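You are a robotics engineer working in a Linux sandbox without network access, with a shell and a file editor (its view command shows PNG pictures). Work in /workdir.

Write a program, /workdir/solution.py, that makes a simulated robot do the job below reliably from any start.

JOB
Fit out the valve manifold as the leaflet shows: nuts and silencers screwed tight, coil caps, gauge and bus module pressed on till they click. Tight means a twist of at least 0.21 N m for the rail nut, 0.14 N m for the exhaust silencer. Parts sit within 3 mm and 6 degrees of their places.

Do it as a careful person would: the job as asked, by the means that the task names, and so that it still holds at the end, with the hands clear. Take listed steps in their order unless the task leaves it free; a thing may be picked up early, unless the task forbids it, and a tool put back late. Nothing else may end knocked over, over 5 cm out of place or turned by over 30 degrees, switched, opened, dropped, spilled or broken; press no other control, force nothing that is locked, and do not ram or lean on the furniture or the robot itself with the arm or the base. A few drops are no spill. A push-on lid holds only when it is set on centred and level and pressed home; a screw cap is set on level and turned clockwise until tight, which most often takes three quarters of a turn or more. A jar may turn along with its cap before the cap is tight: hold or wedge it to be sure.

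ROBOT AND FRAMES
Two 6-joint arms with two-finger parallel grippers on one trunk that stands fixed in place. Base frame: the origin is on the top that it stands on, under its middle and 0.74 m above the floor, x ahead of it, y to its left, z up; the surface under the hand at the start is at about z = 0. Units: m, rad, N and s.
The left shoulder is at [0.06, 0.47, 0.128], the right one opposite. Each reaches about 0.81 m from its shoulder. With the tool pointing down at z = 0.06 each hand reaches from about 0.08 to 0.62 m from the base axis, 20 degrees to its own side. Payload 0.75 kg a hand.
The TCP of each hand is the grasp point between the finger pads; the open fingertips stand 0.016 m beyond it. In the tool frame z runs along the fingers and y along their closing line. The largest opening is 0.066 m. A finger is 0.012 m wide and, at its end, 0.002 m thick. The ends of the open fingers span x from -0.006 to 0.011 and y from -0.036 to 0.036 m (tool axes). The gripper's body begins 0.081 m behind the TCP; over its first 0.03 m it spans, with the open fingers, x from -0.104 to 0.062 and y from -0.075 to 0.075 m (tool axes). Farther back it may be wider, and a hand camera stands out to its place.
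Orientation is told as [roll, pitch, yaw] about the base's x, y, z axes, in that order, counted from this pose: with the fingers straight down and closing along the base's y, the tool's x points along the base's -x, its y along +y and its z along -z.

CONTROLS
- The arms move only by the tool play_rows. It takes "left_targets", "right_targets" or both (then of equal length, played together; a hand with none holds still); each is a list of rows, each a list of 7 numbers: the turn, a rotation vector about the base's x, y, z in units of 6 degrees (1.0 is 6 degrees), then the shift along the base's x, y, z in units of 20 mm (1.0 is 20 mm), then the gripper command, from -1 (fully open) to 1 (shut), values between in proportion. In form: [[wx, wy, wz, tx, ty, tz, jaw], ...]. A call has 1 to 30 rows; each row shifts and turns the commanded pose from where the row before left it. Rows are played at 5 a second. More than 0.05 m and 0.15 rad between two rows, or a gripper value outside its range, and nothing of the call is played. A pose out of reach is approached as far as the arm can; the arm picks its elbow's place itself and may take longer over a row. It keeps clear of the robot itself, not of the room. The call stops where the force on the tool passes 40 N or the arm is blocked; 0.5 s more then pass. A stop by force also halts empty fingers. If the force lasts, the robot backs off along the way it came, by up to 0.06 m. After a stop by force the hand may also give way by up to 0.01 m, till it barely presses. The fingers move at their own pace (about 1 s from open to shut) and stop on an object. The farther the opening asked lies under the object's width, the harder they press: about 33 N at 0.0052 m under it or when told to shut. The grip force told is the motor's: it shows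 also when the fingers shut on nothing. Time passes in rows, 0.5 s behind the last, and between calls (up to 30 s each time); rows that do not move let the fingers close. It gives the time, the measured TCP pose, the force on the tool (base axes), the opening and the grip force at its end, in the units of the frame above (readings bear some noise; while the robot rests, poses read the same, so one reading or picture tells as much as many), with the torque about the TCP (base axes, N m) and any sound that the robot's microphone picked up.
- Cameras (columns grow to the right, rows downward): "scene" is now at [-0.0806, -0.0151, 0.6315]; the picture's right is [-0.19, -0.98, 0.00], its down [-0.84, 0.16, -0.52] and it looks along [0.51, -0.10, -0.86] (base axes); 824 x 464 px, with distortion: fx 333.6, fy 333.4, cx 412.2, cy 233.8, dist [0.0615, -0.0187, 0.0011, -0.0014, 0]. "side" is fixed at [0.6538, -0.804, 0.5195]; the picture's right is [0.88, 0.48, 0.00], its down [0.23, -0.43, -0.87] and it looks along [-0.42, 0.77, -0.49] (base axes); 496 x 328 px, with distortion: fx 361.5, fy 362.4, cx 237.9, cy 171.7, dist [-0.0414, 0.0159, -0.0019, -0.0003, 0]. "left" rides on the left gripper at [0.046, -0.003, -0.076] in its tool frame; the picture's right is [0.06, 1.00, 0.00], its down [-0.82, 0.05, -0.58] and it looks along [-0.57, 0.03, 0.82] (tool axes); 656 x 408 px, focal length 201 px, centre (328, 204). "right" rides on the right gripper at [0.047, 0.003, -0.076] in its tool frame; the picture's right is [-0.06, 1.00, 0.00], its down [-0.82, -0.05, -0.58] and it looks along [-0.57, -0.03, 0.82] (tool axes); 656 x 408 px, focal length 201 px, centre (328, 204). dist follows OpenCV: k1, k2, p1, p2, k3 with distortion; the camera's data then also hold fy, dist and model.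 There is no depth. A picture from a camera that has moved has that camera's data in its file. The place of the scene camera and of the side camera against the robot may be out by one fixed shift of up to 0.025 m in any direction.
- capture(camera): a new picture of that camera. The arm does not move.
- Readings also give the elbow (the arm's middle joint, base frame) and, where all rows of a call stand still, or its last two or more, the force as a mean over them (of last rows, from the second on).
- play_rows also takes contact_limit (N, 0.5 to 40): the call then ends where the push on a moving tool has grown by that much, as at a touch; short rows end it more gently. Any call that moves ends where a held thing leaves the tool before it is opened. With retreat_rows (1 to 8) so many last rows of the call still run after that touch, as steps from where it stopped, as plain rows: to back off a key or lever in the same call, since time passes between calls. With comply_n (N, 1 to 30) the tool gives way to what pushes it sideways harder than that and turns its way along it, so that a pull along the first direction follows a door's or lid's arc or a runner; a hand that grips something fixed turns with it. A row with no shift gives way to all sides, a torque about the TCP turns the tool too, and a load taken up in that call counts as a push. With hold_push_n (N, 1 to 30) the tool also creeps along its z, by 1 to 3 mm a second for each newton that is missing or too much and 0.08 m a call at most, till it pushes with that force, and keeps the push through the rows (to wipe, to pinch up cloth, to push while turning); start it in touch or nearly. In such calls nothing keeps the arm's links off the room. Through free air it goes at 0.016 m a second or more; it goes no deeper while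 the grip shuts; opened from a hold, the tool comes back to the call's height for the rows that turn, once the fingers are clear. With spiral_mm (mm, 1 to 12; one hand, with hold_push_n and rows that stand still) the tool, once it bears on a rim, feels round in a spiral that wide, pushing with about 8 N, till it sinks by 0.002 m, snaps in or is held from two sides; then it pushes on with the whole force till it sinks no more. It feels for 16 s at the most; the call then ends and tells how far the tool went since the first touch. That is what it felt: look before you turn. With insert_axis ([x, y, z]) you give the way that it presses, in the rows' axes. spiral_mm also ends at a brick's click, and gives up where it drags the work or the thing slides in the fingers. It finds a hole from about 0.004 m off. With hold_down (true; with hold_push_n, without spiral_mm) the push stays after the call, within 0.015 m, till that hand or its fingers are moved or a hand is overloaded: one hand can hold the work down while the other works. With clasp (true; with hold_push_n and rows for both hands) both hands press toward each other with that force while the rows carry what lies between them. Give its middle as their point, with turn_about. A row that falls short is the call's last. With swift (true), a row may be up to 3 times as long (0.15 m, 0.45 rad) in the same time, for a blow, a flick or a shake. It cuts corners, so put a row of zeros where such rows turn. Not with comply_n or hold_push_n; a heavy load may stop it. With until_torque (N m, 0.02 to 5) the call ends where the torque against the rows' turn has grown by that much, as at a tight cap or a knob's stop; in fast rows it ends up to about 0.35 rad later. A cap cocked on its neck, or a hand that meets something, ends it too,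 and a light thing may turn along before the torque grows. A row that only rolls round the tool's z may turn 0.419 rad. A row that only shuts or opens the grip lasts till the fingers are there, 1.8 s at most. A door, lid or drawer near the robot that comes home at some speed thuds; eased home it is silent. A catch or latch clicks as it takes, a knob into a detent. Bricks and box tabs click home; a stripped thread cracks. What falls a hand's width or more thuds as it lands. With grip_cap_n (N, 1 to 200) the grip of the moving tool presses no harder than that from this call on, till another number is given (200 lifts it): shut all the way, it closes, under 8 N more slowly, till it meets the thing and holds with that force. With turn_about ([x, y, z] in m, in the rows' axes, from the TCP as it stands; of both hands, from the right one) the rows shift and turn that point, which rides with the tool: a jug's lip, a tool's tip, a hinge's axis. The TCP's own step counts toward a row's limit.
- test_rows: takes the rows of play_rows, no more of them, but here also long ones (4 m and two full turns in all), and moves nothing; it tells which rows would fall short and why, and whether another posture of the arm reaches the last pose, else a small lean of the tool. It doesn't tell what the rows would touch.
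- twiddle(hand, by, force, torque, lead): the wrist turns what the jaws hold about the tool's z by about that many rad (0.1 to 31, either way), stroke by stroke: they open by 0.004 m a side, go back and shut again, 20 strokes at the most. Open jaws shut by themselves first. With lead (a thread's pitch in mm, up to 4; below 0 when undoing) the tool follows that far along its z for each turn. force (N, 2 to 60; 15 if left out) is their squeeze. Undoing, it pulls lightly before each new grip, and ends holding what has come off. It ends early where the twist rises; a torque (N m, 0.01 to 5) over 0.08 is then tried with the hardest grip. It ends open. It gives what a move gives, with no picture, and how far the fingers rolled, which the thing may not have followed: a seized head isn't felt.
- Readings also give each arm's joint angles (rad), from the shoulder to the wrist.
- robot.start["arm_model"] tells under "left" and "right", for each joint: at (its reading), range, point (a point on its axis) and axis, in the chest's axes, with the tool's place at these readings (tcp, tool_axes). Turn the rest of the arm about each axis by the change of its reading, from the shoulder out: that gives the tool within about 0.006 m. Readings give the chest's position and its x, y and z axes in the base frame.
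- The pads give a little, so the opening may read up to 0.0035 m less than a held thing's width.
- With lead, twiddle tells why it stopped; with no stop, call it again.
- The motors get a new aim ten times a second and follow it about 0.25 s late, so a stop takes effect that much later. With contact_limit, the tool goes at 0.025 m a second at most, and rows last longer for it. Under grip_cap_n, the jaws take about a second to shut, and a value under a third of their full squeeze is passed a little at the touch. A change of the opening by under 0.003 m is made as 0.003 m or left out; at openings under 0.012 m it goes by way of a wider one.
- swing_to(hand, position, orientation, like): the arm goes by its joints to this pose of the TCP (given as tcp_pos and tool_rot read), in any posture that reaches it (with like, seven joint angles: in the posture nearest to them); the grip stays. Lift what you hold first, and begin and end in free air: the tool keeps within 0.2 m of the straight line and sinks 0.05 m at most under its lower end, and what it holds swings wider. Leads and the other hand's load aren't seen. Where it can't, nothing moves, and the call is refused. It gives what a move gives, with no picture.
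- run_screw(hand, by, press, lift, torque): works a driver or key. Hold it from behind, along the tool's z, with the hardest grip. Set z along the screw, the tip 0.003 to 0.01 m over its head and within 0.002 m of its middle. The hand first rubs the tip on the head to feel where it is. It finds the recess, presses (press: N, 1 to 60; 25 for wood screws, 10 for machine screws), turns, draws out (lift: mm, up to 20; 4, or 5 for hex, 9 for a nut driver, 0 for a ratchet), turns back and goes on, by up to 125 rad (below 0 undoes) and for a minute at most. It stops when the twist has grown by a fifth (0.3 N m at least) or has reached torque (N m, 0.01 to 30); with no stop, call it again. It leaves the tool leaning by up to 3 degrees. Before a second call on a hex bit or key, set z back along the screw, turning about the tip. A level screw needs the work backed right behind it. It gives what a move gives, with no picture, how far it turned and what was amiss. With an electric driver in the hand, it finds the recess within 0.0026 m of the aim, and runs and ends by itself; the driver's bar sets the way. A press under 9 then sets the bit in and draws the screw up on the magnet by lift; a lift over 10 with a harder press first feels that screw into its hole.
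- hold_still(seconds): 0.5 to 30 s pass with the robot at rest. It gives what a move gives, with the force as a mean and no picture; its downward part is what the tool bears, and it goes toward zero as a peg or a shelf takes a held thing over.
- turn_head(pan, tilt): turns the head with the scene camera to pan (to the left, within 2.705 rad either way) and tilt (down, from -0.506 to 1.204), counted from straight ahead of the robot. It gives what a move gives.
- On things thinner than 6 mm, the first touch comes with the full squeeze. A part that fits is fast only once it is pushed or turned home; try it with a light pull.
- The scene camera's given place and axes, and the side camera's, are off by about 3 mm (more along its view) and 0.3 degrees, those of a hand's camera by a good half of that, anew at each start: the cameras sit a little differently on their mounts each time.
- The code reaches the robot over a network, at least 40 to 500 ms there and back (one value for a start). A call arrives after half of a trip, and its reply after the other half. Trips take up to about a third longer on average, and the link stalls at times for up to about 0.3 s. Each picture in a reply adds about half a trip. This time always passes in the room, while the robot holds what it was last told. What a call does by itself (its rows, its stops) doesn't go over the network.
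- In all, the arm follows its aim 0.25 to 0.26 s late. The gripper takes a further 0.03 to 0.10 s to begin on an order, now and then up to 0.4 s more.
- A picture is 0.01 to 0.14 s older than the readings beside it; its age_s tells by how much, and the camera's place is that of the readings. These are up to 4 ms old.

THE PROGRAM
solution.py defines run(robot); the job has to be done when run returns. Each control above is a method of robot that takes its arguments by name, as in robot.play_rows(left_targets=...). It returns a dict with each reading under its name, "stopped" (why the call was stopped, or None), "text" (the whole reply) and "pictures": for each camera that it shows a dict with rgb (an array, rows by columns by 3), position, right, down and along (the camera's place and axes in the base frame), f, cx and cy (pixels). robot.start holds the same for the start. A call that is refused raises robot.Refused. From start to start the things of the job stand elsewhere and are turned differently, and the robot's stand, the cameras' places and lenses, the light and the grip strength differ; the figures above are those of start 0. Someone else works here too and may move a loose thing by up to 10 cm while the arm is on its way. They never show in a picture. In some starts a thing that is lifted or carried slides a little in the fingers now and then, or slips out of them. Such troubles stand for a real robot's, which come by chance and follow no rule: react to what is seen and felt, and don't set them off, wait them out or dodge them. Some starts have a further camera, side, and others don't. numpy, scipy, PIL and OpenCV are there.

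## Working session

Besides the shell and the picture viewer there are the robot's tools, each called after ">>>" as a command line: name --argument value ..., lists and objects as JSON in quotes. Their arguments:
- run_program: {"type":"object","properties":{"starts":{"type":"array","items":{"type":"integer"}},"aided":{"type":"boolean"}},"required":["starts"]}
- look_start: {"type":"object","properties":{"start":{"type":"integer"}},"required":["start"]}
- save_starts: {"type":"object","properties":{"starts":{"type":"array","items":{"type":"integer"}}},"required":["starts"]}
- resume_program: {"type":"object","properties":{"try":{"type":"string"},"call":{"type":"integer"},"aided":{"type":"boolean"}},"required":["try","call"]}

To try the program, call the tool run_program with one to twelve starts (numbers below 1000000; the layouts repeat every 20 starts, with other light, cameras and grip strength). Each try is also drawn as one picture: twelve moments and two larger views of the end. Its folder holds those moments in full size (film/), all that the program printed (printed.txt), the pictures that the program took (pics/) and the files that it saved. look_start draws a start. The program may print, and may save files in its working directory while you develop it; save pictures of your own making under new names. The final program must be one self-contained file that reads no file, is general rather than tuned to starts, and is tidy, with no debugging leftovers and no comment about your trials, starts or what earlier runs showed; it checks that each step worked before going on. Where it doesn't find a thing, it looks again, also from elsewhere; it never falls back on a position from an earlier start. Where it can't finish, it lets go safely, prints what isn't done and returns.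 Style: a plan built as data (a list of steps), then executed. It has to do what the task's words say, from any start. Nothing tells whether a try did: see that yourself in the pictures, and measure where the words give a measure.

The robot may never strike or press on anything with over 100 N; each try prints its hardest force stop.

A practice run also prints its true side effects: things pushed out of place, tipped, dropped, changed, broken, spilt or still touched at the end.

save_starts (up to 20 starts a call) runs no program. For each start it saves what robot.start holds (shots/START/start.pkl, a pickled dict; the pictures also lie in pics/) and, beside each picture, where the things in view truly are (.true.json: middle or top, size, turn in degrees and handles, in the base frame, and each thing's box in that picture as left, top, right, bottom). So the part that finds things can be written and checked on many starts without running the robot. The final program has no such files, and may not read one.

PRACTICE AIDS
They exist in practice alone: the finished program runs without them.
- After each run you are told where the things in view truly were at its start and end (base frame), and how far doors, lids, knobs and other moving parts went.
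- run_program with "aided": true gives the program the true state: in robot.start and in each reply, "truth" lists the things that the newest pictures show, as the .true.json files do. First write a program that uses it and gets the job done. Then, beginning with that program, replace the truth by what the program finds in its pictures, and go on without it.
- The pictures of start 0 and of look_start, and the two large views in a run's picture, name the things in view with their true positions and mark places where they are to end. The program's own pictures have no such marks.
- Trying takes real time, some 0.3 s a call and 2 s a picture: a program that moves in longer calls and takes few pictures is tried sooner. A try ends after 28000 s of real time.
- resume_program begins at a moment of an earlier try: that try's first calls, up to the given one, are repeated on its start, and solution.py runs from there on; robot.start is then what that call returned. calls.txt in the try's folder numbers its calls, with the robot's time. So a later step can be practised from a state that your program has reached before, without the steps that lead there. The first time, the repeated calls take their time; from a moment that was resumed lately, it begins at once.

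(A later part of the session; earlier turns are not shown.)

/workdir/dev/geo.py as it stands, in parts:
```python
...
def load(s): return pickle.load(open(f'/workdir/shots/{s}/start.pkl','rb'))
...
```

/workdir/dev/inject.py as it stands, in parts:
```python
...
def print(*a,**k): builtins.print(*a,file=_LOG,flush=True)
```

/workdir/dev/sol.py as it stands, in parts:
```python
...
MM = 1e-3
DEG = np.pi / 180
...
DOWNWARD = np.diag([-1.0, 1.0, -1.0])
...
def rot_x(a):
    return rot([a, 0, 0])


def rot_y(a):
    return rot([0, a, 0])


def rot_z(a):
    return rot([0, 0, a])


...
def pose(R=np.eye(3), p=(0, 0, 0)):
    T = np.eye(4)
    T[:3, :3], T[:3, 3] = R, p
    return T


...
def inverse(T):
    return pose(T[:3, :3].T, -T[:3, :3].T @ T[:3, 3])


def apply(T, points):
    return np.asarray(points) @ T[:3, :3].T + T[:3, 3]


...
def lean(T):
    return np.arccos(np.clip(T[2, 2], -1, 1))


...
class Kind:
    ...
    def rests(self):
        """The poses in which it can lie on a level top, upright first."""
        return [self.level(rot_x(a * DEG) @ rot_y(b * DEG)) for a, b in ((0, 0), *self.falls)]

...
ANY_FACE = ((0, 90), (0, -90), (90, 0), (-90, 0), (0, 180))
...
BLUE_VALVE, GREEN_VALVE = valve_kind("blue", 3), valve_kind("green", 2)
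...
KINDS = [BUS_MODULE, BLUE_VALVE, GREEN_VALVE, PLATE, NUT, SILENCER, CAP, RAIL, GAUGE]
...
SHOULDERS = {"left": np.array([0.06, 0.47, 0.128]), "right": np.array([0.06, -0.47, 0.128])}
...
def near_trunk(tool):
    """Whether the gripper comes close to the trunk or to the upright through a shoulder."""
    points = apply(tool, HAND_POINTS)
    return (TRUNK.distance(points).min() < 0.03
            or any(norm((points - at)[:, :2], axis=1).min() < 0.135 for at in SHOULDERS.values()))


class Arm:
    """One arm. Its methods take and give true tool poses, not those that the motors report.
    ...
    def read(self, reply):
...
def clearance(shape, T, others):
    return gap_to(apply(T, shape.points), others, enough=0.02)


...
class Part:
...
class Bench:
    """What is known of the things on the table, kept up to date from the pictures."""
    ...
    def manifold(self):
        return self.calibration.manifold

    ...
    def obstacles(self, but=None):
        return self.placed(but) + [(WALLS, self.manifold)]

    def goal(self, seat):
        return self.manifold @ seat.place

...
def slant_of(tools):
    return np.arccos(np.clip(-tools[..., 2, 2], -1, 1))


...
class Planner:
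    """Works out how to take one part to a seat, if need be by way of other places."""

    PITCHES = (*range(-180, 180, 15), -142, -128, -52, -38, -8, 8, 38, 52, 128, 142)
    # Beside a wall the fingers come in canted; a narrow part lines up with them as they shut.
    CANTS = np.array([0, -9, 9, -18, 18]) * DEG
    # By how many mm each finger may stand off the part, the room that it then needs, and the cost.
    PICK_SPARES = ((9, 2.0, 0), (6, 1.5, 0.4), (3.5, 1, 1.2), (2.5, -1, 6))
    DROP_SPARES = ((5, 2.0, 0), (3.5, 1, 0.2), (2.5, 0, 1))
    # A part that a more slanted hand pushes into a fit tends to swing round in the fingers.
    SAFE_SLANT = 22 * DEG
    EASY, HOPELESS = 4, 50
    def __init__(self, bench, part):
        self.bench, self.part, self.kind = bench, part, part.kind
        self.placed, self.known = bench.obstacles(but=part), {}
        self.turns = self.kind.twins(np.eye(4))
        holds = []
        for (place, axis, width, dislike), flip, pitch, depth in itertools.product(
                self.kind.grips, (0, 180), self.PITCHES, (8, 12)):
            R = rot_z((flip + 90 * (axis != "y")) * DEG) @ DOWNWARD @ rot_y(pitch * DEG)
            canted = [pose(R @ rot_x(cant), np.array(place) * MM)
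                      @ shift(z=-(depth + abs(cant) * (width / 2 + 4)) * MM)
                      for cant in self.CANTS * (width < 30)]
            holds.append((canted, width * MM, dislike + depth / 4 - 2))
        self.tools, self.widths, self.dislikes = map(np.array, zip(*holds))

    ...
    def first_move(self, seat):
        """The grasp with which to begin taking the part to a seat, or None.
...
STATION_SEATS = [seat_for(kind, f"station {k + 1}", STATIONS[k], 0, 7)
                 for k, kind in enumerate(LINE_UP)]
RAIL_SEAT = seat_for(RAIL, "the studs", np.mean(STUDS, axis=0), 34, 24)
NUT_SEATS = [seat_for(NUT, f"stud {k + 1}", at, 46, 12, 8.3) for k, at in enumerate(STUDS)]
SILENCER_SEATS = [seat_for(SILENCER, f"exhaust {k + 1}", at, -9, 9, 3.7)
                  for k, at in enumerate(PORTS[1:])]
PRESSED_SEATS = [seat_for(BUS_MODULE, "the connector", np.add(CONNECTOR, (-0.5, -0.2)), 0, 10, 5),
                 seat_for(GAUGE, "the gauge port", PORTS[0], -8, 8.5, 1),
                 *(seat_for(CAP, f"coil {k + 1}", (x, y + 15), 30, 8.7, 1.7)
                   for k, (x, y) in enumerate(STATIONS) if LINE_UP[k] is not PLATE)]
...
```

```bash
cd /workdir && cat src/g_bench.py src/k_plan.py
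```

```text
# ----------------------------------------------------------------------------------- the bench

@dataclass(eq=False)
class Part:
    kind: Kind
    pose: np.ndarray
    seen_from: float = 1.0
    fitted: bool = False
    moves: int = 0
    turned: float = 0.0
    missed_from: tuple = ()

    @property
    def middle(self):
        return apply(self.pose, self.kind.shape.middle)


@dataclass(eq=False)
class Seat:
    """A place for a part, as a pose in the manifold's frame.

    Coming down, the part meets it at the height entry. It then sinks to the height rest, and the
    remainder of the way it has to be pressed or screwed. A round part with a dial has to be
    turned so that the dial reads from the front.
    """
    name: str
    kind: Kind
    place: np.ndarray
    entry: float = 0.0
    rest: float = 0.0
    dial: bool = False


def misfit(kind, T, goal):
    """How far a part at T is from a goal pose: aside, above and turned."""
    local, (*aside, above) = inverse(goal) @ T, T[:3, 3] - goal[:3, 3]
    turn = wrap(heading(local), 2 * np.pi / kind.folds) * (kind.folds != ROUND)
    return norm(aside), above, np.hypot(lean(local), turn)


class Bench:
    """What is known of the things on the table, kept up to date from the pictures."""

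    CLOSE = 0.24
    SURE, LIKELY = 0.8, 0.55

    def __init__(self, arms, manifold, leaflet):
        self.arms = arms
        self.calibration = Calibration(arms, manifold)
        self.leaflet = inverse(manifold) @ leaflet
        self.parts = []
        self.ruled_out = []
        self.upset = {GAUGE}

    @property
    def manifold(self):
        return self.calibration.manifold

    def lying(self):
        return [part for part in self.parts if all(part is not arm.load for arm in self.arms)]

    def loose(self, kind=None):
        return [part for part in self.lying() if not part.fitted and kind in (None, part.kind)]

    def fixtures(self):
        return [(MANIFOLD, self.manifold), (RACK, self.manifold),
                (LEAFLET, self.manifold @ self.leaflet), (TRUNK, np.eye(4))]

    def placed(self, but=None):
        """Everything that stands on the table, as (shape, pose) pairs."""
        return (self.fixtures()
                + [(part.kind.shape, part.pose) for part in self.lying() if part is not but])

    def landmarks(self):
        """Everything on the table, the manifold first, with how far a camera may go by it."""
        trusts = {MANIFOLD: 1, RACK: 0.5}
        return ([Sighting(shape, T, trust=trusts.get(shape, 0)) for shape, T in self.fixtures()]
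                + [Sighting(part.kind.shape, part.pose,
                            trust=0.3 * (part.fitted and part.kind in (BLUE_VALVE, GREEN_VALVE)))
                   for part in self.lying()])

    def obstacles(self, but=None):
        return self.placed(but) + [(WALLS, self.manifold)]

    def goal(self, seat):
        return self.manifold @ seat.place

    def sits(self, seat, T):
        """Whether a part at T rests in a seat."""
        aside, above, turned = misfit(seat.kind, T, self.goal(seat))
        slack = 3 * MM + seat.kind.shape.radius / 50
        return aside < slack and above < seat.rest + 2.7 * MM and turned < 7 * DEG

    def forget(self, part):
        self.parts.remove(part)
        self.ruled_out.append(part)

    def locate(self, picture, part, freedom=leeway(3, 3)):
        """Corrects the pose of a part that may be tilted; tells whether it is there."""
        others = picture.behind_or_before(part.kind.shape, part.pose, self.placed(but=part))
        score, T = refine(picture, part.kind.shape, part.pose, others, freedom)
        log('  locate', part.kind.name, '%.2f' % score, off(T, part.pose), truth_near(part.kind.name, T[:3, 3]))  # DEV
        if score > 0.5:
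            part.pose = T
        return score > 0.5

    def look(self, arm, touching=False):
        """A picture from a hand, which also tells where the hand is and how it holds its load."""
        picture = arm.picture(self.placed())
        if arm.load:
            picture.riders.append((arm.load.kind.shape, inverse(arm.mount) @ arm.hold))
        self.find_hand(arm, picture)
        if arm.load:
            picture.riders.pop()
            self.find_load(arm, picture, touching)
        keep(picture, self, arm)  # DEV
        return picture

    def find_hand(self, arm, picture):
        """Improves the calibration if the picture shows enough of the manifold."""
        if norm(arm.tool[:2, 3] - self.manifold[:2, 3]) > 0.27:
            return
        freedom, pivot = self.calibration.freedom(arm), arm.tool[:3, 3]
        spread = norm(freedom[:3], 2) + norm(freedom[3:], 2) / 0.2
        if spread > 2 * DEG:
            turn_to_fit(picture, self.placed()[:1], min(1.2 * spread, 14 * DEG))
        sightings = self.landmarks()
        match(picture, sightings, freedom, pivot, spans=(9, 5) if spread > 2 * DEG else (5,))
        pivot = (picture.pose @ inverse(arm.nominal_mount))[:3, 3]
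        doubt = match(picture, sightings, leeway(2, 6), pivot, spans=(3, 2))
        tw = twist_between(arm.tool, picture.pose @ inverse(arm.mount))  # DEV
        log('  hand sup %.2f ext %.0f' % (sightings[0].support, sightings[0].extent), 'innov', tw[:3] / DEG, tw[3:] / MM, 'sd', np.sqrt(np.diag(doubt))[3:] / MM * 10)  # DEV
        if sightings[0].support > 0.8 and sightings[0].extent > 150:
            before = self.manifold
            arm.bloom += 0.3 * (picture.bloom - arm.bloom)
            self.calibration.add(arm, picture.pose, doubt)
            for part in self.parts:
                part.pose = self.manifold @ inverse(before) @ part.pose
        picture.pose, picture.bloom = arm.tool @ arm.mount, arm.bloom

    def find_load(self, arm, picture, touching):
        """Finds how the part sits in the fingers, where it may have slid or swung.

        A part that is touching its seat shows badly, so then only a clear change counts.
        """
        shape, tool = arm.load.kind.shape, arm.tool
        sliding = np.kron(np.eye(2), tool[:3, :3]) @ leeway((1, 3, 1), (1.5, 0.5, 1.2))
        others = picture.behind_or_before(shape, tool @ arm.hold, self.placed())

        def fit(T, freedom=sliding):
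            sighting = Sighting(shape, T, freedom, trust=0.3)
            match(picture, [sighting] + [Sighting(*other, trust=0) for other in others])
            return sighting

        def swung(angle):
            slid = [tool @ nudge(np.r_[0, angle, 0, x * MM, 0, z * MM], UP * 0.01) @ arm.hold
                    for x in range(-8, 9, 4) for z in range(-8, 9, 4)]
            return max(slid, key=lambda T: best_turn(picture, [(shape, T)] + others, NO_TURN, 6)[0])

        def merit(sighting):
            moved = norm(apply(sighting.pose - tool @ arm.hold, shape.points), axis=1).mean()
            bonus = 1 + (sighting is expected) * (0.6 if touching else 0.1)
            return bonus * sighting.support ** 2 / (1 + (moved / 0.016) ** 2)

        best = expected = fit(tool @ arm.hold, None if touching else sliding)
        if expected.support < 0.85:
            rivals = [tool @ arm.hold] + [swung(angle * DEG) for angle in range(-36, 37, 12)]
            best = max(expected, *(fit(fit(T).pose) for T in rivals), key=merit)
        tw = twist_between(arm.hold, inverse(tool) @ best.pose)  # DEV
        log('  load sup %.2f>%.2f ext %.0f' % (expected.support, best.support, best.extent), 'change', tw[:3] / DEG, tw[3:] / MM)  # DEV
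        if best.support > 0.55:
            arm.hold = inverse(tool) @ best.pose

    def overview(self, data):
        """A picture from a fixed camera, with the camera's place corrected by the manifold."""
        picture = Picture(data, placed=self.placed())
        turn_to_fit(picture, self.placed()[:1], 2.5 * DEG)
        middle = self.manifold[:3, 3]
        pixel, picture.pose = picture.pixels(middle), camera_pose(data)
        picture.pose[:3, 3] += middle - picture.on_level(pixel, middle[2])[0]
        bodies = [pair for arm in self.arms for pair in arm.body()]
        sightings = [Sighting(*pair, trust=pair[0] is MANIFOLD) for pair in self.placed() + bodies]
        match(picture, sightings, leeway(0.3, 10), spans=(4, 2))
        picture.riders = picture.in_view(bodies)
        keep(picture, self, None)  # DEV
        return picture

    def survey(self, picture, within=2.0):
        """Checks the loose parts that a picture shows from near enough, and seeks missing ones."""
        eye = picture.pose[:3, 3]
        for part in sorted(self.loose(), key=lambda part: norm(part.middle - eye)):
            if norm(part.middle - eye) < within:
                self.check(picture, part)
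        for kind in KINDS:
            if self.missing(kind):
                self.seek(picture, kind, within)

    def missing(self, kind):
        return max(kind.count - sum(part.kind is kind for part in self.parts), 0)

    def check(self, picture, part):
        """Corrects the pose of a loose part, or forgets the part if it isn't there.

        The rail shows too faintly on the manifold for one picture to rule it out.
        """
        shape, distance = part.kind.shape, norm(part.middle - picture.pose[:3, 3])
        others = picture.behind_or_before(shape, part.pose, self.placed(but=part), 0.06)
        if exposure(picture, shape, part.pose, others) < 0.6:
            return
        if part.kind is RAIL and part.middle[2] > DECK * MM:
            self.locate(picture, part, leeway(1, 2))
            part.seen_from = min(part.seen_from, distance)
            return
        score, T = best_fit(picture, shape, [part.pose], others, 0.012)
        crowded = clearance(shape, T, others) < 6 * MM
        if crowded and self.may_be_propped(picture, part.kind, part.pose):
            score, T = max((score, T), free_fit(picture, shape, T, others), key=lambda fit: fit[0])
        if self.credit(part.kind, score, T) < (self.SURE if distance < self.CLOSE else self.LIKELY):
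            spot = pose(rot_z(heading(part.pose)), [*part.middle[:2], self.manifold[2, 3]])
            score, T = self.recognise(picture, part.kind, spot, others, (score, T))
        if part.kind is RAIL and distance < self.CLOSE:
            score, T = lengthwise(picture, T, others, 100)
        log('  check', part.kind.name, '%.2f d=%.2f' % (score, distance), T[:3, 3] / MM, 'moved', (T[:3, 3] - part.pose[:3, 3]) / MM, 'lean %.0f' % (lean(T) / DEG))  # DEV
        if score > self.LIKELY:
            if distance < max(self.CLOSE, part.seen_from):
                part.pose, part.seen_from = T, distance
        elif distance < self.CLOSE or score < 0.35:
            self.forget(part)

    def credit(self, kind, score, T):
        """A fit's score, less what speaks against a part having fallen over."""
        return score - (lean(T) > 20 * DEG) * (0.06 if kind in self.upset else 0.2)

    def may_be_propped(self, picture, kind, T):
        """Whether a part near T may lie on or against something, and the picture can tell."""
        return kind in self.upset and norm(T[:3, 3] - picture.pose[:3, 3]) < 1.4 * self.CLOSE

    def recognise(self, picture, kind, spot, others, *fits):
        """The most credible fit of a kind of part at a spot, counting in some known fits."""
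        upright = identify(picture, kind, spot, others, fallen=False)
        fits = [upright, *fits]
        close = norm(spot[:3, 3] - picture.pose[:3, 3]) < self.CLOSE
        if kind in self.upset or close and upright[0] < self.SURE:
            fits.append(identify(picture, kind, spot, others, fallen=True))
        if self.may_be_propped(picture, kind, spot) and max(score for score, _ in fits) < 0.88:
            fits.append(identify_propped(picture, kind, spot, others))
        return max(fits, key=lambda fit: self.credit(kind, *fit))

    def seek(self, picture, kind, within):
        """Adds the likeliest parts of a kind that a picture shows."""
        eye, placed, fits = picture.pose[:3, 3], self.placed(), []
        for spot in patches(picture, kind, self.manifold, placed):
            distance = norm(spot[:3, 3] - eye)
            taken = [T[:3, 3] for score, T in fits if score > 0.65]
            if distance > self.CLOSE:
                taken += [part.middle for part in self.ruled_out if part.kind is kind]
            fresh = all(norm(spot[:2, 3] - point[:2]) > kind.shape.radius for point in taken)
            if fresh and distance < within:
                score, T = self.recognise(picture, kind, spot, placed)
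                if score > self.LIKELY and exposure(picture, kind.shape, T, placed, 0.2) > 0.7:
                    fits.append((score, T))
            if sum(score > self.SURE for score, _ in fits) >= self.missing(kind):
                break
        for score, T in sorted(fits, key=lambda fit: -fit[0]):
            part = Part(kind, T, norm(T[:3, 3] - eye))
            if self.missing(kind) and gap_to(part.middle[None], self.placed()) > 4 * MM:
                self.parts.append(part)
                log('  found', kind.name, '%.2f' % score, T[:3, 3] / MM, 'lean %.0f' % (lean(T) / DEG))  # DEV


# ------------------------------------------------------------------------------------ the plan

def seat_for(kind, name, at, level, entry, rest=0):
    place = shift(*np.r_[at, DECK + level] * MM)
    return Seat(name, kind, place, entry * MM, rest * MM, dial=kind is GAUGE)


LINE_UP = (BLUE_VALVE, GREEN_VALVE, BLUE_VALVE, PLATE, GREEN_VALVE, BLUE_VALVE)
STATION_SEATS = [seat_for(kind, f"station {k + 1}", STATIONS[k], 0, 7)
                 for k, kind in enumerate(LINE_UP)]
RAIL_SEAT = seat_for(RAIL, "the studs", np.mean(STUDS, axis=0), 34, 24)
NUT_SEATS = [seat_for(NUT, f"stud {k + 1}", at, 46, 12, 8.3) for k, at in enumerate(STUDS)]
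SILENCER_SEATS = [seat_for(SILENCER, f"exhaust {k + 1}", at, -9, 9, 3.7)
                  for k, at in enumerate(PORTS[1:])]
PRESSED_SEATS = [seat_for(BUS_MODULE, "the connector", np.add(CONNECTOR, (-0.5, -0.2)), 0, 10, 5),
                 seat_for(GAUGE, "the gauge port", PORTS[0], -8, 8.5, 1),
                 *(seat_for(CAP, f"coil {k + 1}", (x, y + 15), 30, 8.7, 1.7)
                   for k, (x, y) in enumerate(STATIONS) if LINE_UP[k] is not PLATE)]

# Each step is an action followed by the seats that it concerns.
PLAN = [
    (Fitter.get_bearings,),
    *((Fitter.set_on, seat) for seat in STATION_SEATS),
    (Fitter.inspect, *STATION_SEATS),
    (Fitter.set_on, RAIL_SEAT),
    (Fitter.set_on, NUT_SEATS[0]),
    (Fitter.run_down, NUT_SEATS[0]),
    (Fitter.set_on, NUT_SEATS[1]),
    (Fitter.tighten, NUT_SEATS[1]),
    (Fitter.tighten, NUT_SEATS[0]),
    *((action, seat) for seat in SILENCER_SEATS for action in (Fitter.set_on, Fitter.tighten)),
    *((Fitter.press_on, seat) for seat in PRESSED_SEATS),
]
TRIES = 10


def describe(step):
    action, *seats = step
    return " ".join([action.__name__.replace("_", " "),
                     ", ".join(f"{seat.kind.name} ({seat.name})" for seat in seats)]).strip()


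def attempt(fitter, action, *seats):
    """Frees the hands if need be and carries out an action; tells whether it worked."""
    log('=====', describe((action, *seats)))  # DEV
    try:
        fitter.recover()
        action(fitter, *seats)
        return True
    except (Trouble, fitter.robot.Refused) as trouble:
        print(f"{describe((action, *seats[:1]))}: {trouble}")
        log('TROUBLE', trouble)  # DEV
        return False


def run(robot):
    robot = Spy(robot)  # DEV
    fitter, done, tries = Fitter(robot), [], Counter()
    while len(done) < len(PLAN):
        step = next(step for step in PLAN if step not in done)
        tries[step] += 1
        if tries[step] > TRIES:
            break
        if attempt(fitter, *step):
            done.append(step)
        done = [step for step in done if all(seat in fitter.fitted for seat in step[1:])]
    any(attempt(fitter, Fitter.stand_clear) for _ in range(3))
    undone = [describe(step) for step in PLAN if step not in done]
    undone = undone[:2]  # DEV
    print("Not done: " + "; ".join(undone) if undone else "The manifold is fitted out.")
```

```bash
cd /workdir && cat src/c_shapes.py
```

```text
# -------------------------------------------------------------------------------------- shapes

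# The manifold's frame: x runs from station 1 to station 6, y to the back, z up from the table.
STATIONS = [(34 * k - 85, -24) for k in range(6)]
STUDS = [(-122, -37), (122, -37)]
PORTS = [(-22, 38), (45, 38), (110, 38)]
CONNECTOR = (-100, 38)
RACK_HOLES = [(227.3, 61.5), (287.2, 61.5), (355, 61.5)]
DECK, RACK_TOP = 28, 14


def manifold_shape():
    """The bare manifold.

    At a grazing angle its body's lower edges can't be told from their neighbours, so they are
    made to face downward a little and count only when seen from well aside.
    """
    def above(low, high):
        return DECK + low, DECK + high

    body = block(both(145), (-72, 74), (8, DECK), "metal", spacing=4)
    body.edges[body.edges[:, 0, 2] < 9 * MM, 2:] -= 0.3 * UP
    solids = [body, block(both(163.3), (-72, 74), (0, 8), "slate", cut=3, tracked=0),
              block(both(16.8, CONNECTOR[0]), both(6.8, CONNECTOR[1]), above(0, 7.7), "black")]
    for x, y in STATIONS:
        gasket = block(both(9.2, x), both(24.65, y), above(0, 0.4), "black", cut=1.2, spacing=2.5)
        solids += [gasket, block(both(2.5, x), both(15, y), above(0, 5), "metal", tracked=0),
                   block(both(6, x), (-83, -72), (12, 24), "brass", tracked=0)]
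    for at in STUDS:
        solids += [drum(6, above(0, 31.5), "metal", at, sides=6, tracked=0),
                   drum(4, above(31.5, 58), "metal", at, sides=8, tracked=0)]
    solids += [drum(5.3, above(0, 0.05), "black", at, sides=16) for at in PORTS]
    return Shape(*solids)


def leaflet_shape():
    """The leaflet on its stand, with its two darkest pictures; the origin is mid lower edge."""
    def slab(outline, colour, depths):
        corners = np.array([(*xy, depth) for xy in outline for depth in depths])
        return Solid(corners @ rot_x(60 * DEG).T, colour, spacing=6)

    return Shape(slab(itertools.product(both(211), (0, 302)), "white", (-3, 0)),
                 slab(itertools.product((58, 197), (15, 81)), "slate", (0, 0.2)),
                 slab([(-94, 41), (25, 12), (46, 50), (-70, 74)], "slate", (0, 0.2)),
                 Solid([(x, *yz) for x in both(205) for yz in ((6, 0), (153, 255), (200, 0))],
                       "white", tracked=0))


MANIFOLD, LEAFLET = manifold_shape(), leaflet_shape()
RACK = Shape(block((200.3, 386), (38.5, 84.4), (0, RACK_TOP), "slate", cut=2, spacing=3),
             *(drum(5.8, (RACK_TOP, RACK_TOP + 0.05), "black", at, sides=12) for at in RACK_HOLES))
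TRUNK = Shape(drum(52, (0, 35), "slate", sides=12), drum(34, (35, 95), "slate", sides=12),
              Solid([(x - z / 4, y, z) for x in both(17, 16) for y in both(17) for z in (95, 500)],
                    "slate"),
              *(solid for y in (-470, 470) for solid in (
                  drum(104, (0, 22), "black", (60, y), sides=8),
                  drum(68, (22, 85), "black", (60, y), sides=8),
                  block((-142, 0), both(52, y), (0, 50), "black"))))
WALLS = Shape(block((-800, -690), (-400, 570), (0, 800), "white", tracked=0),
              block((-800, 800), (470, 570), (0, 800), "white", tracked=0))
# The arm's links, each with z along it from its own joint; the hand's is in the tool frame.
LINKS = [Shape(block(both(35), both(55), (-45, 80), "black"),
               block(both(20), both(22), (80, 270), "black"),
               block((-28, 85), both(55), (262, 330), "black")),
         Shape(block(both(28), both(55), (-25, 70), "black"),
               block(both(32), both(32), (70, 330), "black")),
         Shape(block((-40, 72), both(75), (-125, -79), "black"),
               block((-112, -40), both(30), (-138, -74), "black"),
               block((-45, 60), both(36), (-215, -125), "black"))]
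HAND_ROOM = Shape(block((-115, 105), both(90), (-230, -70), "black"))


def finger_shape(side):
    """One finger in the tool frame, with the gripper shut."""
    def piece(*levels):
        return Solid([(x, side * y, z) for z, xs, ys in levels for x in xs for y in ys], "black",
                     tracked=0)

    return Shape(piece((16.5, (-5, 6.2), (0, 1.5)), (-44, (-28, 18.5), (5.8, 26.2))),
                 piece((-38, (-25, 18.5), (5.3, 26)), (-43, (-29, 24.2), (6, 27.5)),
                       (-49, (-31, 26.3), (6.5, 27.5)), (-55, (-29, 24.6), (7, 27.5)),
                       (-59, (-22, 19), (7, 27.5))),
                 piece((-58, (-21, 17.3), (7, 26.5)), (-81, (-21, 17.3), (7, 26.5))))


FINGERS = {side: finger_shape(side) for side in (-1, 1)}


def fingers(tool, opening):
    return [(shape, tool @ shift(y=side * opening / 2)) for side, shape in FINGERS.items()]


def hand_points():
    """Points all over the gripper, the side of the jaw that each moves with, and its margin."""
    points = []
    for z in (16.5, 11, 5, -2, -10, -20, -32, -44, -60):
        share = min((16.5 - z) / 60.5, 1)
        xs = np.linspace(-4.5 - 25 * share, 6 + 15 * share, 3 + int(3.9 * share))
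        points += [(x, side * y, z, side, 4 * share) for x in xs for side in (-1, 1)
                   for y in (5.8 * share, 1.8 + 23 * share)]
    body = [*itertools.product(np.linspace(-104, 62, 8), np.linspace(-75, 75, 7), [-81]),
            *((x, y, z) for z in (-115, -160) for x in (-104, -20, 70) for y in (-75, 0, 75))]
    points = np.array(points + [(*point, 0, 10) for point in body], float)
    return points[:, :3] * MM, np.outer(points[:, 3], [0, 0.5, 0]), points[:, 4] * MM


HAND_POINTS, HAND_SIDES, HAND_MARGINS = hand_points()


@dataclass(eq=False)
class Kind:
    """A kind of part; its frame stands on the middle of its underside.

    folds is how often a full turn about z brings it onto itself, and 24 stands for round.
    grips lists where the pads may go, as (place, closing axis, width, dislike), in mm.
    falls lists the turns about x and y, in degrees, in which it can lie when it isn't upright.
    stem is the length of a stem that keeps it from standing anywhere but in a hole.
    """
    name: str
    count: int
    colour: str
    shape: Shape
    folds: int
    grips: list
    falls: tuple
    stem: float = 0.0

    def level(self, R):
        """Its pose, so turned, on a level top, with its main colour over the origin."""
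        main = next(s.middle for s in self.shape.solids if s.colour == COLOUR[self.colour])
        return pose(R, [*-(R @ main)[:2], -(self.shape.corners @ R[2]).min()])

    @cached_property
    def rests(self):
        """The poses in which it can lie on a level top, upright first."""
        return [self.level(rot_x(a * DEG) @ rot_y(b * DEG)) for a, b in ((0, 0), *self.falls)]

    @cached_property
    def attitudes(self):
        """Poses, turned every way, in which it touches a level top."""
        step = np.pi / 8
        return [self.level(rot_z(yaw) @ rot_y(tilt) @ rot_z(spin))
                for tilt in np.arange(9) * step
                for yaw in np.linspace(0, 2 * np.pi, max(round(16 * np.sin(tilt)), 1), False)
                for spin in np.arange(max(16 // self.folds, 1)) * step]

    def twins(self, T):
        return np.array([T @ pose(rot_z(2 * np.pi * k / self.folds)) for k in range(self.folds)])


ROUND = 24
ANY_FACE = ((0, 90), (0, -90), (90, 0), (-90, 0), (0, 180))


def valve_kind(colour, count):
    shape = Shape(block(both(10), (-26, 4), (0, 33.8), colour),
                  block(both(10), (4, 26), (0, 8.8), colour),
                  block(both(10), (4, 25.9), (8.8, 29.9), "white"),
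                  block(both(4.2), both(4.2, 15), (29.9, 38), "brass"))
    grips = [((0, 0, 21), "x", 20, 0), ((0, -13, 21), "x", 20, 0.3), ((0, 13, 20), "x", 20, 0.4),
             ((0, 0, 19), "y", 52, 0.8)]
    return Kind(f"{colour} valve", count, colour, shape, 1, grips, ANY_FACE)


BLUE_VALVE, GREEN_VALVE = valve_kind("blue", 3), valve_kind("green", 2)
PLATE = Kind("blanking plate", 1, "red",
             Shape(block(both(10), both(26), (0, 8.8), "red"),
                   block(both(9.9), (-24, -2.5), (8.8, 34), "red")),
             1, [((0, -11, 21), "x", 20, 0), ((0, -13, 23), "y", 21.5, 0.8)], ANY_FACE)
RAIL = Kind("clamp rail", 1, "steel",
            Shape(block(both(134), both(8.9), (0, 11.8), "steel", cut=1.2, spacing=3),
                  *(drum(4.6, (11.8, 11.85), "black", (x, 0), sides=12) for x in both(122))),
            2, [((x, 0, 10.5), "y", 18, abs(x) / 50) for x in (0, -25, 25, -50, 50)], ((90, 0),))
RAIL_ENDS = np.outer(both(134), [MM, 0, 0])
NUT = Kind("rail nut", 2, "red",
           Shape(drum(13.9, (5.2, 16), "red"), drum(4.1, (16, 16.05), "maroon", sides=12),
                 drum(8.5, (0.05, 5.2), "red", sides=12, tracked=0),
                 drum(4.1, (0, 0.05), "maroon", sides=12)),
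           ROUND, [((0, 0, 11.5), "any", 28, 0), ((0, 0, 7), "any", 28, 2)], ((0, 90), (0, 180)))
SILENCER = Kind("exhaust silencer", 2, "brass",
                Shape(drum(4.5, (0, 9), "brass", sides=12, tracked=0),
                      drum(11.7, (9, 21), "brass", sides=12, tracked=0.3),
                      drum(10.6, (21, 45), "brass", top=9.57),
                      drum(9.55, (45, 47), "brass", top=8)),
                ROUND, [((0, 0, 31), "any", 20.5, 0)], ((0, 92), (0, 180)), 9 * MM)
BUS_MODULE = Kind("bus module", 1, "yellow",
                  Shape(block(both(27.35), both(20.5), (0, 33.1), "yellow", cut=1.5),
                        *(solid for x in both(14.55) for solid in (
                            drum(6.2, (33.1, 41.4), "chrome", (x, 0), sides=12, tracked=0),
                            drum(6.2, (41.4, 41.45), "metal", (x, 0), sides=12),
                            drum(4.1, (41.4, 41.55), "black", (x, 0), sides=12)))),
                  2, [((0, 0, 20), "y", 41, 0), ((0, 0, 20), "x", 54, 0.4)],
                  (*ANY_FACE[::2], (149.5, 0)))
GAUGE = Kind("gauge", 1, "black",
             Shape(drum(4.5, (0, 10), "brass", sides=12, tracked=0),
                   drum(9.5, (10, 19.4), "brass", sides=12, tracked=0),
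                   drum(20.55, (19.4, 37.3), "black", top=20.15),
                   drum(18.57, (37.3, 37.4), "white")),
             ROUND, [((0, 0, 28), "any", 41, 0)], ((0, 51), (0, 90), (0, 180)), 10 * MM)
NEEDLE = 225 * DEG
CAP = Kind("coil cap", 5, "black",
           Shape(block(both(9.05), both(9.05), (0, 25.3), "black", cut=1, bevel=1.7),
                 drum(3.2, (25.3, 25.6), "yellow", sides=12)),
           4, [((0, 0, 15), "y", 18, 0), ((3, 0, 15), "y", 18, 2)], ((0, 90), (0, 180)))
KINDS = [BUS_MODULE, BLUE_VALVE, GREEN_VALVE, PLATE, NUT, SILENCER, CAP, RAIL, GAUGE]
```

View /workdir/runs/040_start307/pics/553_left.png

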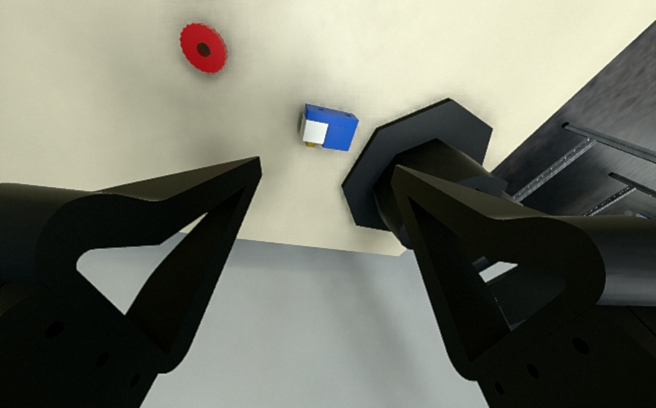

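```bash
cd /workdir && cat dev/smoke.py | head -80; grep -l "first_move" dev/t*.py | tail -8; cat dev/trace.py | head -90; cat build.py; cat dev/only_gauge.py
```

```text
import runpy,pickle,os,glob,tempfile
S=pickle.load(open(sorted(glob.glob('/workdir/shots/*/start.pkl'))[0],'rb'));S.setdefault('text','');S.setdefault('stopped',None)
class Stop(BaseException): pass
class R:
    class Refused(Exception): pass
    start=S;n=0
    def call(s,**k):
        s.n+=1
        if s.n>45: raise Stop
        return S
    play_rows=swing_to=capture=turn_head=call
os.chdir(tempfile.mkdtemp())
try: runpy.run_path('/workdir/solution.py')['run'](R());print('smoke ended')
except Stop: print('smoke ok')
dev/t111.py
dev/t15.py
dev/t60.py
import pickle,time,os,traceback
np.set_printoptions(precision=1,suppress=True,linewidth=200)
_LOG=open('log.txt','w'); _N=[0]; _T={}
def log(*a): print(*a,file=_LOG,flush=True)
_STD=('_tcp_pos','_tool_rot','_contact_force','_ft_torque','_opening','_finger_force','_joint angles','_elbow','chest','head pan','clock','joints allow','_mean force','stops so far')
_BIN=open('moves.pkl','wb')
def trace(arm):
    r=arm.reply; extra=[l for l in r['text'].splitlines() if not any(k in l.split(':')[0] for k in _STD)]
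    opts=dict(_T['call']);rows=opts.pop(arm.name+'_targets',[])
    pickle.dump(dict(arm=arm.name,rows=rows,opts=opts,reply={k:v for k,v in r.items() if k not in('truth','pictures')},aim=arm.aim,drag=arm.drag.copy(),reading=arm.reading,load=arm.load and arm.load.kind.name,by=[f.name for f in traceback.extract_stack()[-7:-3]]),_BIN);_BIN.flush()
    log('%.1f'%r['clock'],arm.name[0],'n%d'%len(rows),*[f'{k}={v}' for k,v in opts.items()],arm.tool[:3,3]*1e3,'F',arm.force.round(),'Mz %.2f'%r[arm.name+'_ft_torque'][2],'op %.1f/%.0f'%(arm.opening*1e3,r[arm.name+'_finger_force']),*extra)
def keep(pic,bench,arm):
    _N[0]+=1; os.makedirs('k',exist_ok=True)
    names={id(k.shape):k.name for k in KINDS}|{id(s):'L%d'%i for i,s in enumerate(LINKS)}|{id(s):'F%d'%i for i,s in FINGERS.items()}
    d=dict(data=pic.data,pose=pic.pose,riders=[(names[id(s)],T) for s,T in pic.riders],manifold=bench.manifold,leaflet=bench.leaflet,parts=[(p.kind.name,p.pose,p.fitted,p.seen_from) for p in bench.lying()],truth=_T.get('truth'))
    if arm: d|=dict(tool=arm.tool,opening=arm.opening,load=arm.load and arm.load.kind.name,hold=arm.hold,arm=arm.name)
    pickle.dump(d,open('k/%03d.pkl'%_N[0],'wb')); log('  pic',_N[0],'cpu %.0f'%time.process_time()); return _N[0]
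class Spy:
    def __init__(s,r): s.r=r
    def __getattr__(s,k): return getattr(s.r,k)
    def play_rows(s,**k): _T['call']=k; return s.r.play_rows(**k)
    def swing_to(s,**k):
        _T['call']={}
        try: return s.r.swing_to(**k)
        except s.r.Refused as e: log('REFUSED',e); raise
    def capture(s,**k):
        o=s.r.capture(**k); _T['truth']=o.get('truth'); ('heard' in o['text']) and log('CAPTURE',o['text']); return o
def truth_near(name,p):
    c=[t for t in _T.get('truth') or [] if t['name']==name]
    if not c: return None
    t=min(c,key=lambda t:norm(np.array(t['centre'])-p)); return t['centre'],t['yaw'],t['tilt'],t.get('foot_top_z')
def off(T,G):
    tw=twist_between(G,T); return 'r%s t%s'%(G[:3,:3].T@tw[:3]/DEG,G[:3,:3].T@tw[3:]/MM)
import glob,sys,re
dev='final' not in sys.argv
files=sorted(glob.glob('/workdir/src/[a-y]_*.py'))
s=''.join(open(f).read() for f in files)
if dev:
    open('/workdir/dev/sol.py','w').write(s)
    for a in sys.argv[1:]: s+='\n\n'+open(a).read()
    if len(sys.argv)>1: open('/workdir/solution.py','w').write(s)
else:
    s=''.join(l for l in s.splitlines(True) if not l.rstrip().endswith('# DEV'))
    open('/workdir/solution.py','w').write(s)
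compile(s,'s','exec')
PLAN[1:]=[(Fitter.press_on,PRESSED_SEATS[1])]
_p=Arm.passes
def _passes(self,path):
    r=_p(self,path)
    if not r or near_trunk(path[-1]): log('  passes',r,path[-1][:3,3]*1e3)
    return r
Arm.passes=_passes
```

```bash
cd /workdir && cat src/j_fitting.py | head -110; f=$(grep -l "first_move" dev/t1[01]*.py | tail -1); echo $f; cat $f
```

```text
# ------------------------------------------------------------------------------------- fitting

@dataclass
class Thread:
    """A thread's pitch, the twist that makes it tight, and how high its part may then stand."""
    pitch: float
    tight: float
    proud: float


class Fitter(Handler):
    """Carries out the steps of the plan; each raises Trouble unless it is seen or felt to work."""

    PUSHES = (6, 12, 17, 22, 26, 30)
    STROKE = 4.7
    WRIST_FRICTION = 0.08
    THREADS = {NUT: Thread(1.25 * MM, 0.21, 3 * MM), SILENCER: Thread(1.0 * MM, 0.14, 1.5 * MM)}

    def __init__(self, robot):
        super().__init__(robot)
        self.fitted, self.clicks_before, self.tried = {}, {}, set()

    @property
    def clicks(self):
        return sum(arm.clicks for arm in self.arms)

    def confirm(self, seat, part):
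        """Notes that a part sits in a seat, if it does; once home, it has the seat's own pose."""
        part.fitted = part in self.bench.parts and self.bench.sits(seat, part.pose)
        self.fitted[seat] = part
        log('  confirm', seat.name, part.fitted, off(part.pose, self.bench.goal(seat)))  # DEV
        if not part.fitted:
            del self.fitted[seat]
            raise Trouble(f"the {seat.kind.name} does not sit right on {seat.name}")
        if not seat.rest:
            part.pose = self.bench.goal(seat)

    def look_into(self, seat):
        """Looks whether an earlier try has left a part in a seat after all.

        One with a dial counts as loose till it has clicked, since it may have to be turned.
        """
        bench, known = self.bench, self.bench.parts
        part = Part(seat.kind, raised(bench.goal(seat), seat.rest), bench.CLOSE)
        picture = self.view(part.middle)
        bench.parts = [other for other in known if other.kind is not seat.kind
                       or norm(other.middle - part.middle) > 0.02] + [part]
        seen = picture and bench.locate(picture, part, leeway(1, 1))
        if not (seen and bench.sits(seat, part.pose)):
            bench.parts = known
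        elif not seat.dial or self.clicked(seat):
            self.confirm(seat, part)
        self.tried.remove(seat)

    def set_on(self, seat):
        """Fetches a part and puts it in its seat, with a push if it is one that clicks."""
        if seat in self.tried:
            self.look_into(seat)
        for _ in range(6):
            if seat in self.fitted:
                return
            part, grasp = self.choose(seat)
            grasp = self.pick(part, grasp)
            arm, arrived = grasp.arm, grasp.seat.name == seat.name
            if grasp.seat.name.startswith(seat.name):
                self.tried.add(seat)
            clicks = self.clicks
            self.insert(arm, grasp.seat)
            arrived |= seat.dial and self.clicks > clicks
            if arrived and seat in self.clicks_before and self.push(arm, seat):
                part.pose = self.bench.goal(grasp.seat)
                self.withdraw(arm, grasp.drop_opening)
            else:
                self.let_go(arm, grasp.drop_opening)
            if arrived:
                self.confirm(seat, part)
        raise Trouble(f"the {seat.kind.name} can't be turned the right way")

    def clicked(self, seat):
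        return self.clicks > self.clicks_before[seat]

    def push(self, arm, seat):
        """Pushes down, harder and harder; tells whether the part in a seat clicks."""
        T = raised(arm.tool, -1.5 * MM)
        for force in self.PUSHES:
            if self.clicked(seat) or not arm.follow([T], free=False, push=force):
                break
            log('   pushed', force)  # DEV
        return self.clicked(seat)

    def upright_over(self, seat, height):
        """The arm that best reaches a seat from straight above, and its tool's pose there."""
        T = raised(self.bench.goal(seat), height) @ pose(rot_z(90 * DEG) @ DOWNWARD)
        return min(self.arms, key=lambda arm: norm(T[:3, 3] - arm.shoulder)), T

    def press_on(self, seat):
        """Puts a part on and presses it till it clicks, if need be with the shut fingertips."""
        self.clicks_before.setdefault(seat, self.clicks)
        if seat not in self.fitted:
            self.set_on(seat)
        if self.clicked(seat):
            return
        top = 1 - cast([(seat.kind.shape, np.eye(4))], UP, -UP[None])[0][0] + FINGERTIP
        arm, T = self.upright_over(seat, top)
        T = arm.eased(T, FINGERTIP)
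        self.travel(arm, arm.eased(raised(T, 0.03)))
        arm.set_jaw(0)
        self.bench.look(arm)
dev/t111.py
from vt import *
S=pickle.load(open(sorted(glob.glob('/workdir/shots/*/start.pkl'))[0],'rb'))
rb=type('R',(),dict(start=S))();arms=[Arm(rb,n) for n in SHOULDERS]
Arm.can_work_at=lambda s,T:not near_trunk(T)
ALL=STATION_SEATS+[RAIL_SEAT]+NUT_SEATS+SILENCER_SEATS+PRESSED_SEATS
rng=np.random.default_rng(int(sys.argv[1]));N=int(sys.argv[2])
runs=sorted(glob.glob('runs/030_*'))
for K in KINDS:
  if len(sys.argv)>3 and K.name.split()[-1] not in sys.argv[3:] or K is GREEN_VALVE: continue
  for ri,rest in enumerate(K.rests):
    if not ri: continue
    res=[];t0=time.process_time()
    for _ in range(N):
        run=rng.choice(runs);b=None
        for f in sorted(glob.glob(run+'/k/*.pkl'))[12::3]:
            d=pickle.load(open(f,'rb'))
            if d.get('load')==K.name: break
        b=Bench(arms,d['manifold'],d['manifold']@d['leaflet']);b.parts=[Part(KIND[n],T,sf,fi) for n,T,fi,sf in d['parts']]
        for a in arms: a.elbow_room=0.17+b.manifold[1,3]*np.sign(a.shoulder[1])
        seat=[q for q in ALL if q.kind is K and not any(p.fitted and norm(p.pose[:3,3]-b.goal(q)[:3,3])<.008 for p in b.parts)][0]
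        while 1:
            T=b.manifold@pose(rot_z(rng.uniform(0,6.3)),[rng.uniform(-.35,.35),rng.uniform(-.22,.2),0])@rest
            if clearance(K.shape,T,b.obstacles())>.004: break
        part=Part(K,T);b.parts.append(part);s=''
        for k in range(7):
            g=Planner(b,part).first_move(seat)
            if not g: s+=' NONE@%d,%d'%tuple(T[:2,3]/MM);break
            part.pose=b.goal(g.seat);part.moves+=1
            s+=' %s%.0f/%.0f'%(g.seat.name[4:5] if g.seat.name!=seat.name else 'OK',lean(part.pose)/DEG,slant_of(part.pose@inverse(g.hold))/DEG)
            if g.seat.name==seat.name: break
        res.append(s)
    print(K.name,K.falls[ri-1],'%.0fs'%((time.process_time()-t0)/N),' |'.join(res),flush=True)
```

```bash
cd /workdir && cp dev/sol.py dev/sol038.py && cat dev/vt.py | head -12 && cat dev/ed.py && python - <<'E'
import re
p='src/h_grasp.py';s=open(p).read()
s=s.replace('''            R = rot_z((flip + 90 * (axis != "y")) * DEG) @ DOWNWARD @ rot_y(pitch * DEG)
''','''            R = self.CLOSING[axis] @ rot_z(flip * DEG) @ DOWNWARD @ rot_y(pitch * DEG)
''')
s=s.replace('''    PITCHES = (''','''    CLOSING = {"x": rot_z(90 * DEG), "y": np.eye(3), "z": rot_x(90 * DEG), "any": rot_z(90 * DEG)}
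    PITCHES = (''',1)
open(p,'w').write(s)
p='src/c_shapes.py';s=open(p).read()
s=s.replace('''             ((0, 0, 19), "y", 52, 0.8)]''','''             ((0, 0, 19), "y", 52, 0.8), ((0, -11, 16.9), "z", 33.8, 1)]''')
s=s.replace('''             1, [((0, -11, 21), "x", 20, 0), ((0, -13, 23), "y", 21.5, 0.8)], ANY_FACE)''','''             1, [((0, -11, 21), "x", 20, 0), ((0, -13, 23), "y", 21.5, 0.8),
                 ((0, -13, 17), "z", 34, 1)], ANY_FACE)''')
open(p,'w').write(s)
E
python build.py && cat > dev/t126.py <<'E'
import sys,pickle,glob,time,importlib
globals().update({k:v for k,v in vars(importlib.import_module(sys.argv[1])).items() if not k.startswith('__')})
S=pickle.load(open(sorted(glob.glob('/workdir/shots/*/start.pkl'))[0],'rb'))
rb=type('R',(),dict(start=S))();arms=[Arm(rb,n) for n in SHOULDERS]
Arm.can_work_at=lambda s,T:not near_trunk(T)
d=pickle.load(open(sorted(glob.glob('runs/030_start187/k/*.pkl'))[14],'rb'))
def chain(K,T,seat):
    b=Bench(arms,d['manifold'],d['manifold']@d['leaflet'])
    for a in arms: a.elbow_room=0.17+b.manifold[1,3]*np.sign(a.shoulder[1])
    if clearance(K.shape,T,b.obstacles())<.003: return None
    part=Part(K,T);b.parts.append(part);s=''
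    for k in range(6):
        g=Planner(b,part).first_move(seat)
        if not g: s+=' NONE@%d,%d'%tuple(T[:2,3]/MM);break
        part.pose=b.goal(g.seat);part.moves+=1
        s+=' %s(w%.0f,l%.0f,s%.0f>%.0f)'%(g.seat.name[4:5] if g.seat.name!=seat.name else 'OK',g.width/MM,lean(part.pose)/DEG,slant_of(g.pick)/DEG,slant_of(part.pose@inverse(g.hold))/DEG)
        if g.seat.name==seat.name: break
    return s
if sys.argv[2]=='307':
  for ri in (1,2):
    for a in range(0,360,45):
        T=pose(rot_z((103+a)*DEG),[.216,.449,0])@BLUE_VALVE.rests[ri]
        T[:2,3]+=np.array([.216,.449])-apply(T,BLUE_VALVE.shape.middle)[:2]
        t0=time.process_time();print(ri,a,'y axis',T[:3,1].round(1),chain(BLUE_VALVE,T,STATION_SEATS[5]),'%.1fs'%(time.process_time()-t0),flush=True)
else:
  ALL=STATION_SEATS+[RAIL_SEAT]+NUT_SEATS+SILENCER_SEATS+PRESSED_SEATS
  rng=np.random.default_rng(1)
  for K in KINDS:
    if K.name.split()[-1] not in sys.argv[3:] or K is GREEN_VALVE: continue
    seat=[q for q in ALL if q.kind is K][0]
    for ri,rest in enumerate(K.rests):
        res=[]
        while len(res)<int(sys.argv[2]):
            sh=rng.choice([-1,1]);r=rng.uniform(.14,.24);a=rng.uniform(-10,90)*DEG
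            s=chain(K,pose(rot_z(rng.uniform(0,6.3)),[.06+r*np.cos(a),sh*(.47-r*np.sin(a)),0])@rest,seat)
            if s: res.append(('N%d'%(r/MM) if 'NONE' in s else 'ok' if 'OK' in s else '??'))
        print(K.name,([()]+list(K.falls))[ri],' '.join(res),flush=True)
E
export OMP_NUM_THREADS=1; (timeout 200 python dev/t126.py sol038 307 > dev/o1 2>&1 & timeout 200 python dev/t126.py sol 307 > dev/o2 2>&1; wait); cat dev/o1; echo; cat dev/o2
```

```text
import sys; sys.path[:0]=['/workdir','/workdir/dev']
import pickle,json,time
from sol import *
import sol,kin
from mont import mont
np.set_printoptions(precision=2,suppress=True,linewidth=200)
def draw(pic,placed,sc=2,tracked=None,box=None,gam=1):
    im=pic.rgb[:,:,::-1]
    if gam!=1: im=255*(im/255)**gam
    x0,y0,x1,y1=box or (0,0,*pic.size)
    im=cv2.warpAffine(im.astype('u1'),np.array([[sc,0,(0.5-x0)*sc-.5],[0,sc,(0.5-y0)*sc-.5]],float),(int((x1-x0)*sc),int((y1-y0)*sc)),flags=cv2.INTER_CUBIC)
    if placed:
import glob
def path(f): return glob.glob(f'/workdir/src/{f}_*.py')[0] if len(f)==1 else f
def sub(f,a,b,n=1):
    f=path(f); s=open(f).read(); assert s.count(a)>=1,(f,a); assert n==0 or s.count(a)==1,('many',a); open(f,'w').write(s.replace(a,b))
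def cut(f,a,b,new):
    f=path(f); s=open(f).read(); i=s.index(a); j=s.index(b,i+1) if b else len(s); open(f,'w').write(s[:i]+new+s[j:])
1 0 y axis [-1.  -0.2  0. ]  NONE@220,430 1.4s
1 45 y axis [-0.5 -0.8  0. ]  t(w52,l90,s30>30) t(w52,l0,s45>45) OK(w20,l0,s15>15) 1.9s
1 90 y axis [ 0.2 -1.   0. ]  t(w52,l90,s30>30) t(w52,l0,s45>45) OK(w20,l0,s15>15) 2.0s
1 135 y axis [ 0.8 -0.5  0. ]  NONE@226,465 1.4s
1 180 y axis [1.  0.2 0. ]  NONE@211,467 1.4s
1 225 y axis [0.5 0.8 0. ]  t(w52,l0,s38>52) OK(w20,l0,s8>8) 0.4s
1 270 y axis [-0.2  1.   0. ]  t(w52,l0,s38>52) OK(w20,l0,s8>8) 0.4s
1 315 y axis [-0.8  0.5  0. ]  NONE@205,432 1.4s
2 0 y axis [-1.  -0.2  0. ]  NONE@211,467 1.4s
2 45 y axis [-0.5 -0.8  0. ]  t(w52,l0,s38>52) OK(w20,l0,s0>0) 0.5s
2 90 y axis [ 0.2 -1.   0. ]  t(w52,l0,s38>52) OK(w20,l0,s0>0) 0.5s
2 135 y axis [ 0.8 -0.5  0. ]  NONE@205,432 1.4s
2 180 y axis [1.  0.2 0. ]  NONE@220,430 1.4s
2 225 y axis [0.5 0.8 0. ]  t(w52,l90,s30>30) t(w52,l0,s38>52) OK(w20,l0,s0>0) 2.2s
2 270 y axis [-0.2  1.   0. ]  t(w52,l90,s30>30) t(w52,l0,s38>52) OK(w20,l0,s0>0) 2.2s
2 315 y axis [-0.8  0.5  0. ]  NONE@226,465 1.4s

1 0 y axis [-1.  -0.2  0. ]  t(w34,l90,s30>30) OK(w52,l0,s52>38) 2.5s
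1 45 y axis [-0.5 -0.8  0. ]  t(w52,l90,s30>30) t(w52,l0,s45>45) OK(w20,l0,s15>15) 2.4s
1 90 y axis [ 0.2 -1.   0. ]  t(w52,l90,s30>30) t(w52,l0,s45>45) OK(w20,l0,s15>15) 2.6s
1 135 y axis [ 0.8 -0.5  0. ]  t(w34,l90,s38>52) t(w20,l0,s45>45) OK(w20,l0,s8>8) 2.5s
1 180 y axis [1.  0.2 0. ]  t(w34,l90,s38>52) t(w20,l0,s45>45) OK(w20,l0,s8>8) 2.6s
1 225 y axis [0.5 0.8 0. ]  t(w52,l0,s38>52) OK(w20,l0,s8>8) 0.5s
1 270 y axis [-0.2  1.   0. ]  t(w52,l0,s38>52) OK(w20,l0,s8>8) 0.5s
1 315 y axis [-0.8  0.5  0. ]  t(w34,l90,s30>30) OK(w52,l0,s52>38) 2.7s
2 0 y axis [-1.  -0.2  0. ]  t(w34,l90,s30>30) t(w52,l0,s38>52) OK(w20,l0,s0>0) 3.1s
2 45 y axis [-0.5 -0.8  0. ]  t(w52,l0,s38>52) OK(w20,l0,s0>0) 0.5s
2 90 y axis [ 0.2 -1.   0. ]  t(w52,l0,s38>52) OK(w20,l0,s0>0) 0.5s
2 135 y axis [ 0.8 -0.5  0. ]  t(w34,l90,s38>52) t(w20,l0,s45>45) OK(w20,l0,s8>8) 2.4s
2 180 y axis [1.  0.2 0. ]  t(w34,l90,s38>52) t(w20,l0,s45>45) OK(w20,l0,s8>8) 2.4s
2 225 y axis [0.5 0.8 0. ]  t(w52,l90,s30>30) t(w52,l0,s38>52) OK(w20,l0,s0>0) 2.8s
2 270 y axis [-0.2  1.   0. ]  t(w52,l90,s30>30) t(w52,l0,s38>52) OK(w20,l0,s0>0) 2.8s
2 315 y axis [-0.8  0.5  0. ]  t(w34,l90,s30>30) t(w52,l0,s38>52) OK(w20,l0,s0>0) 3.2s
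```

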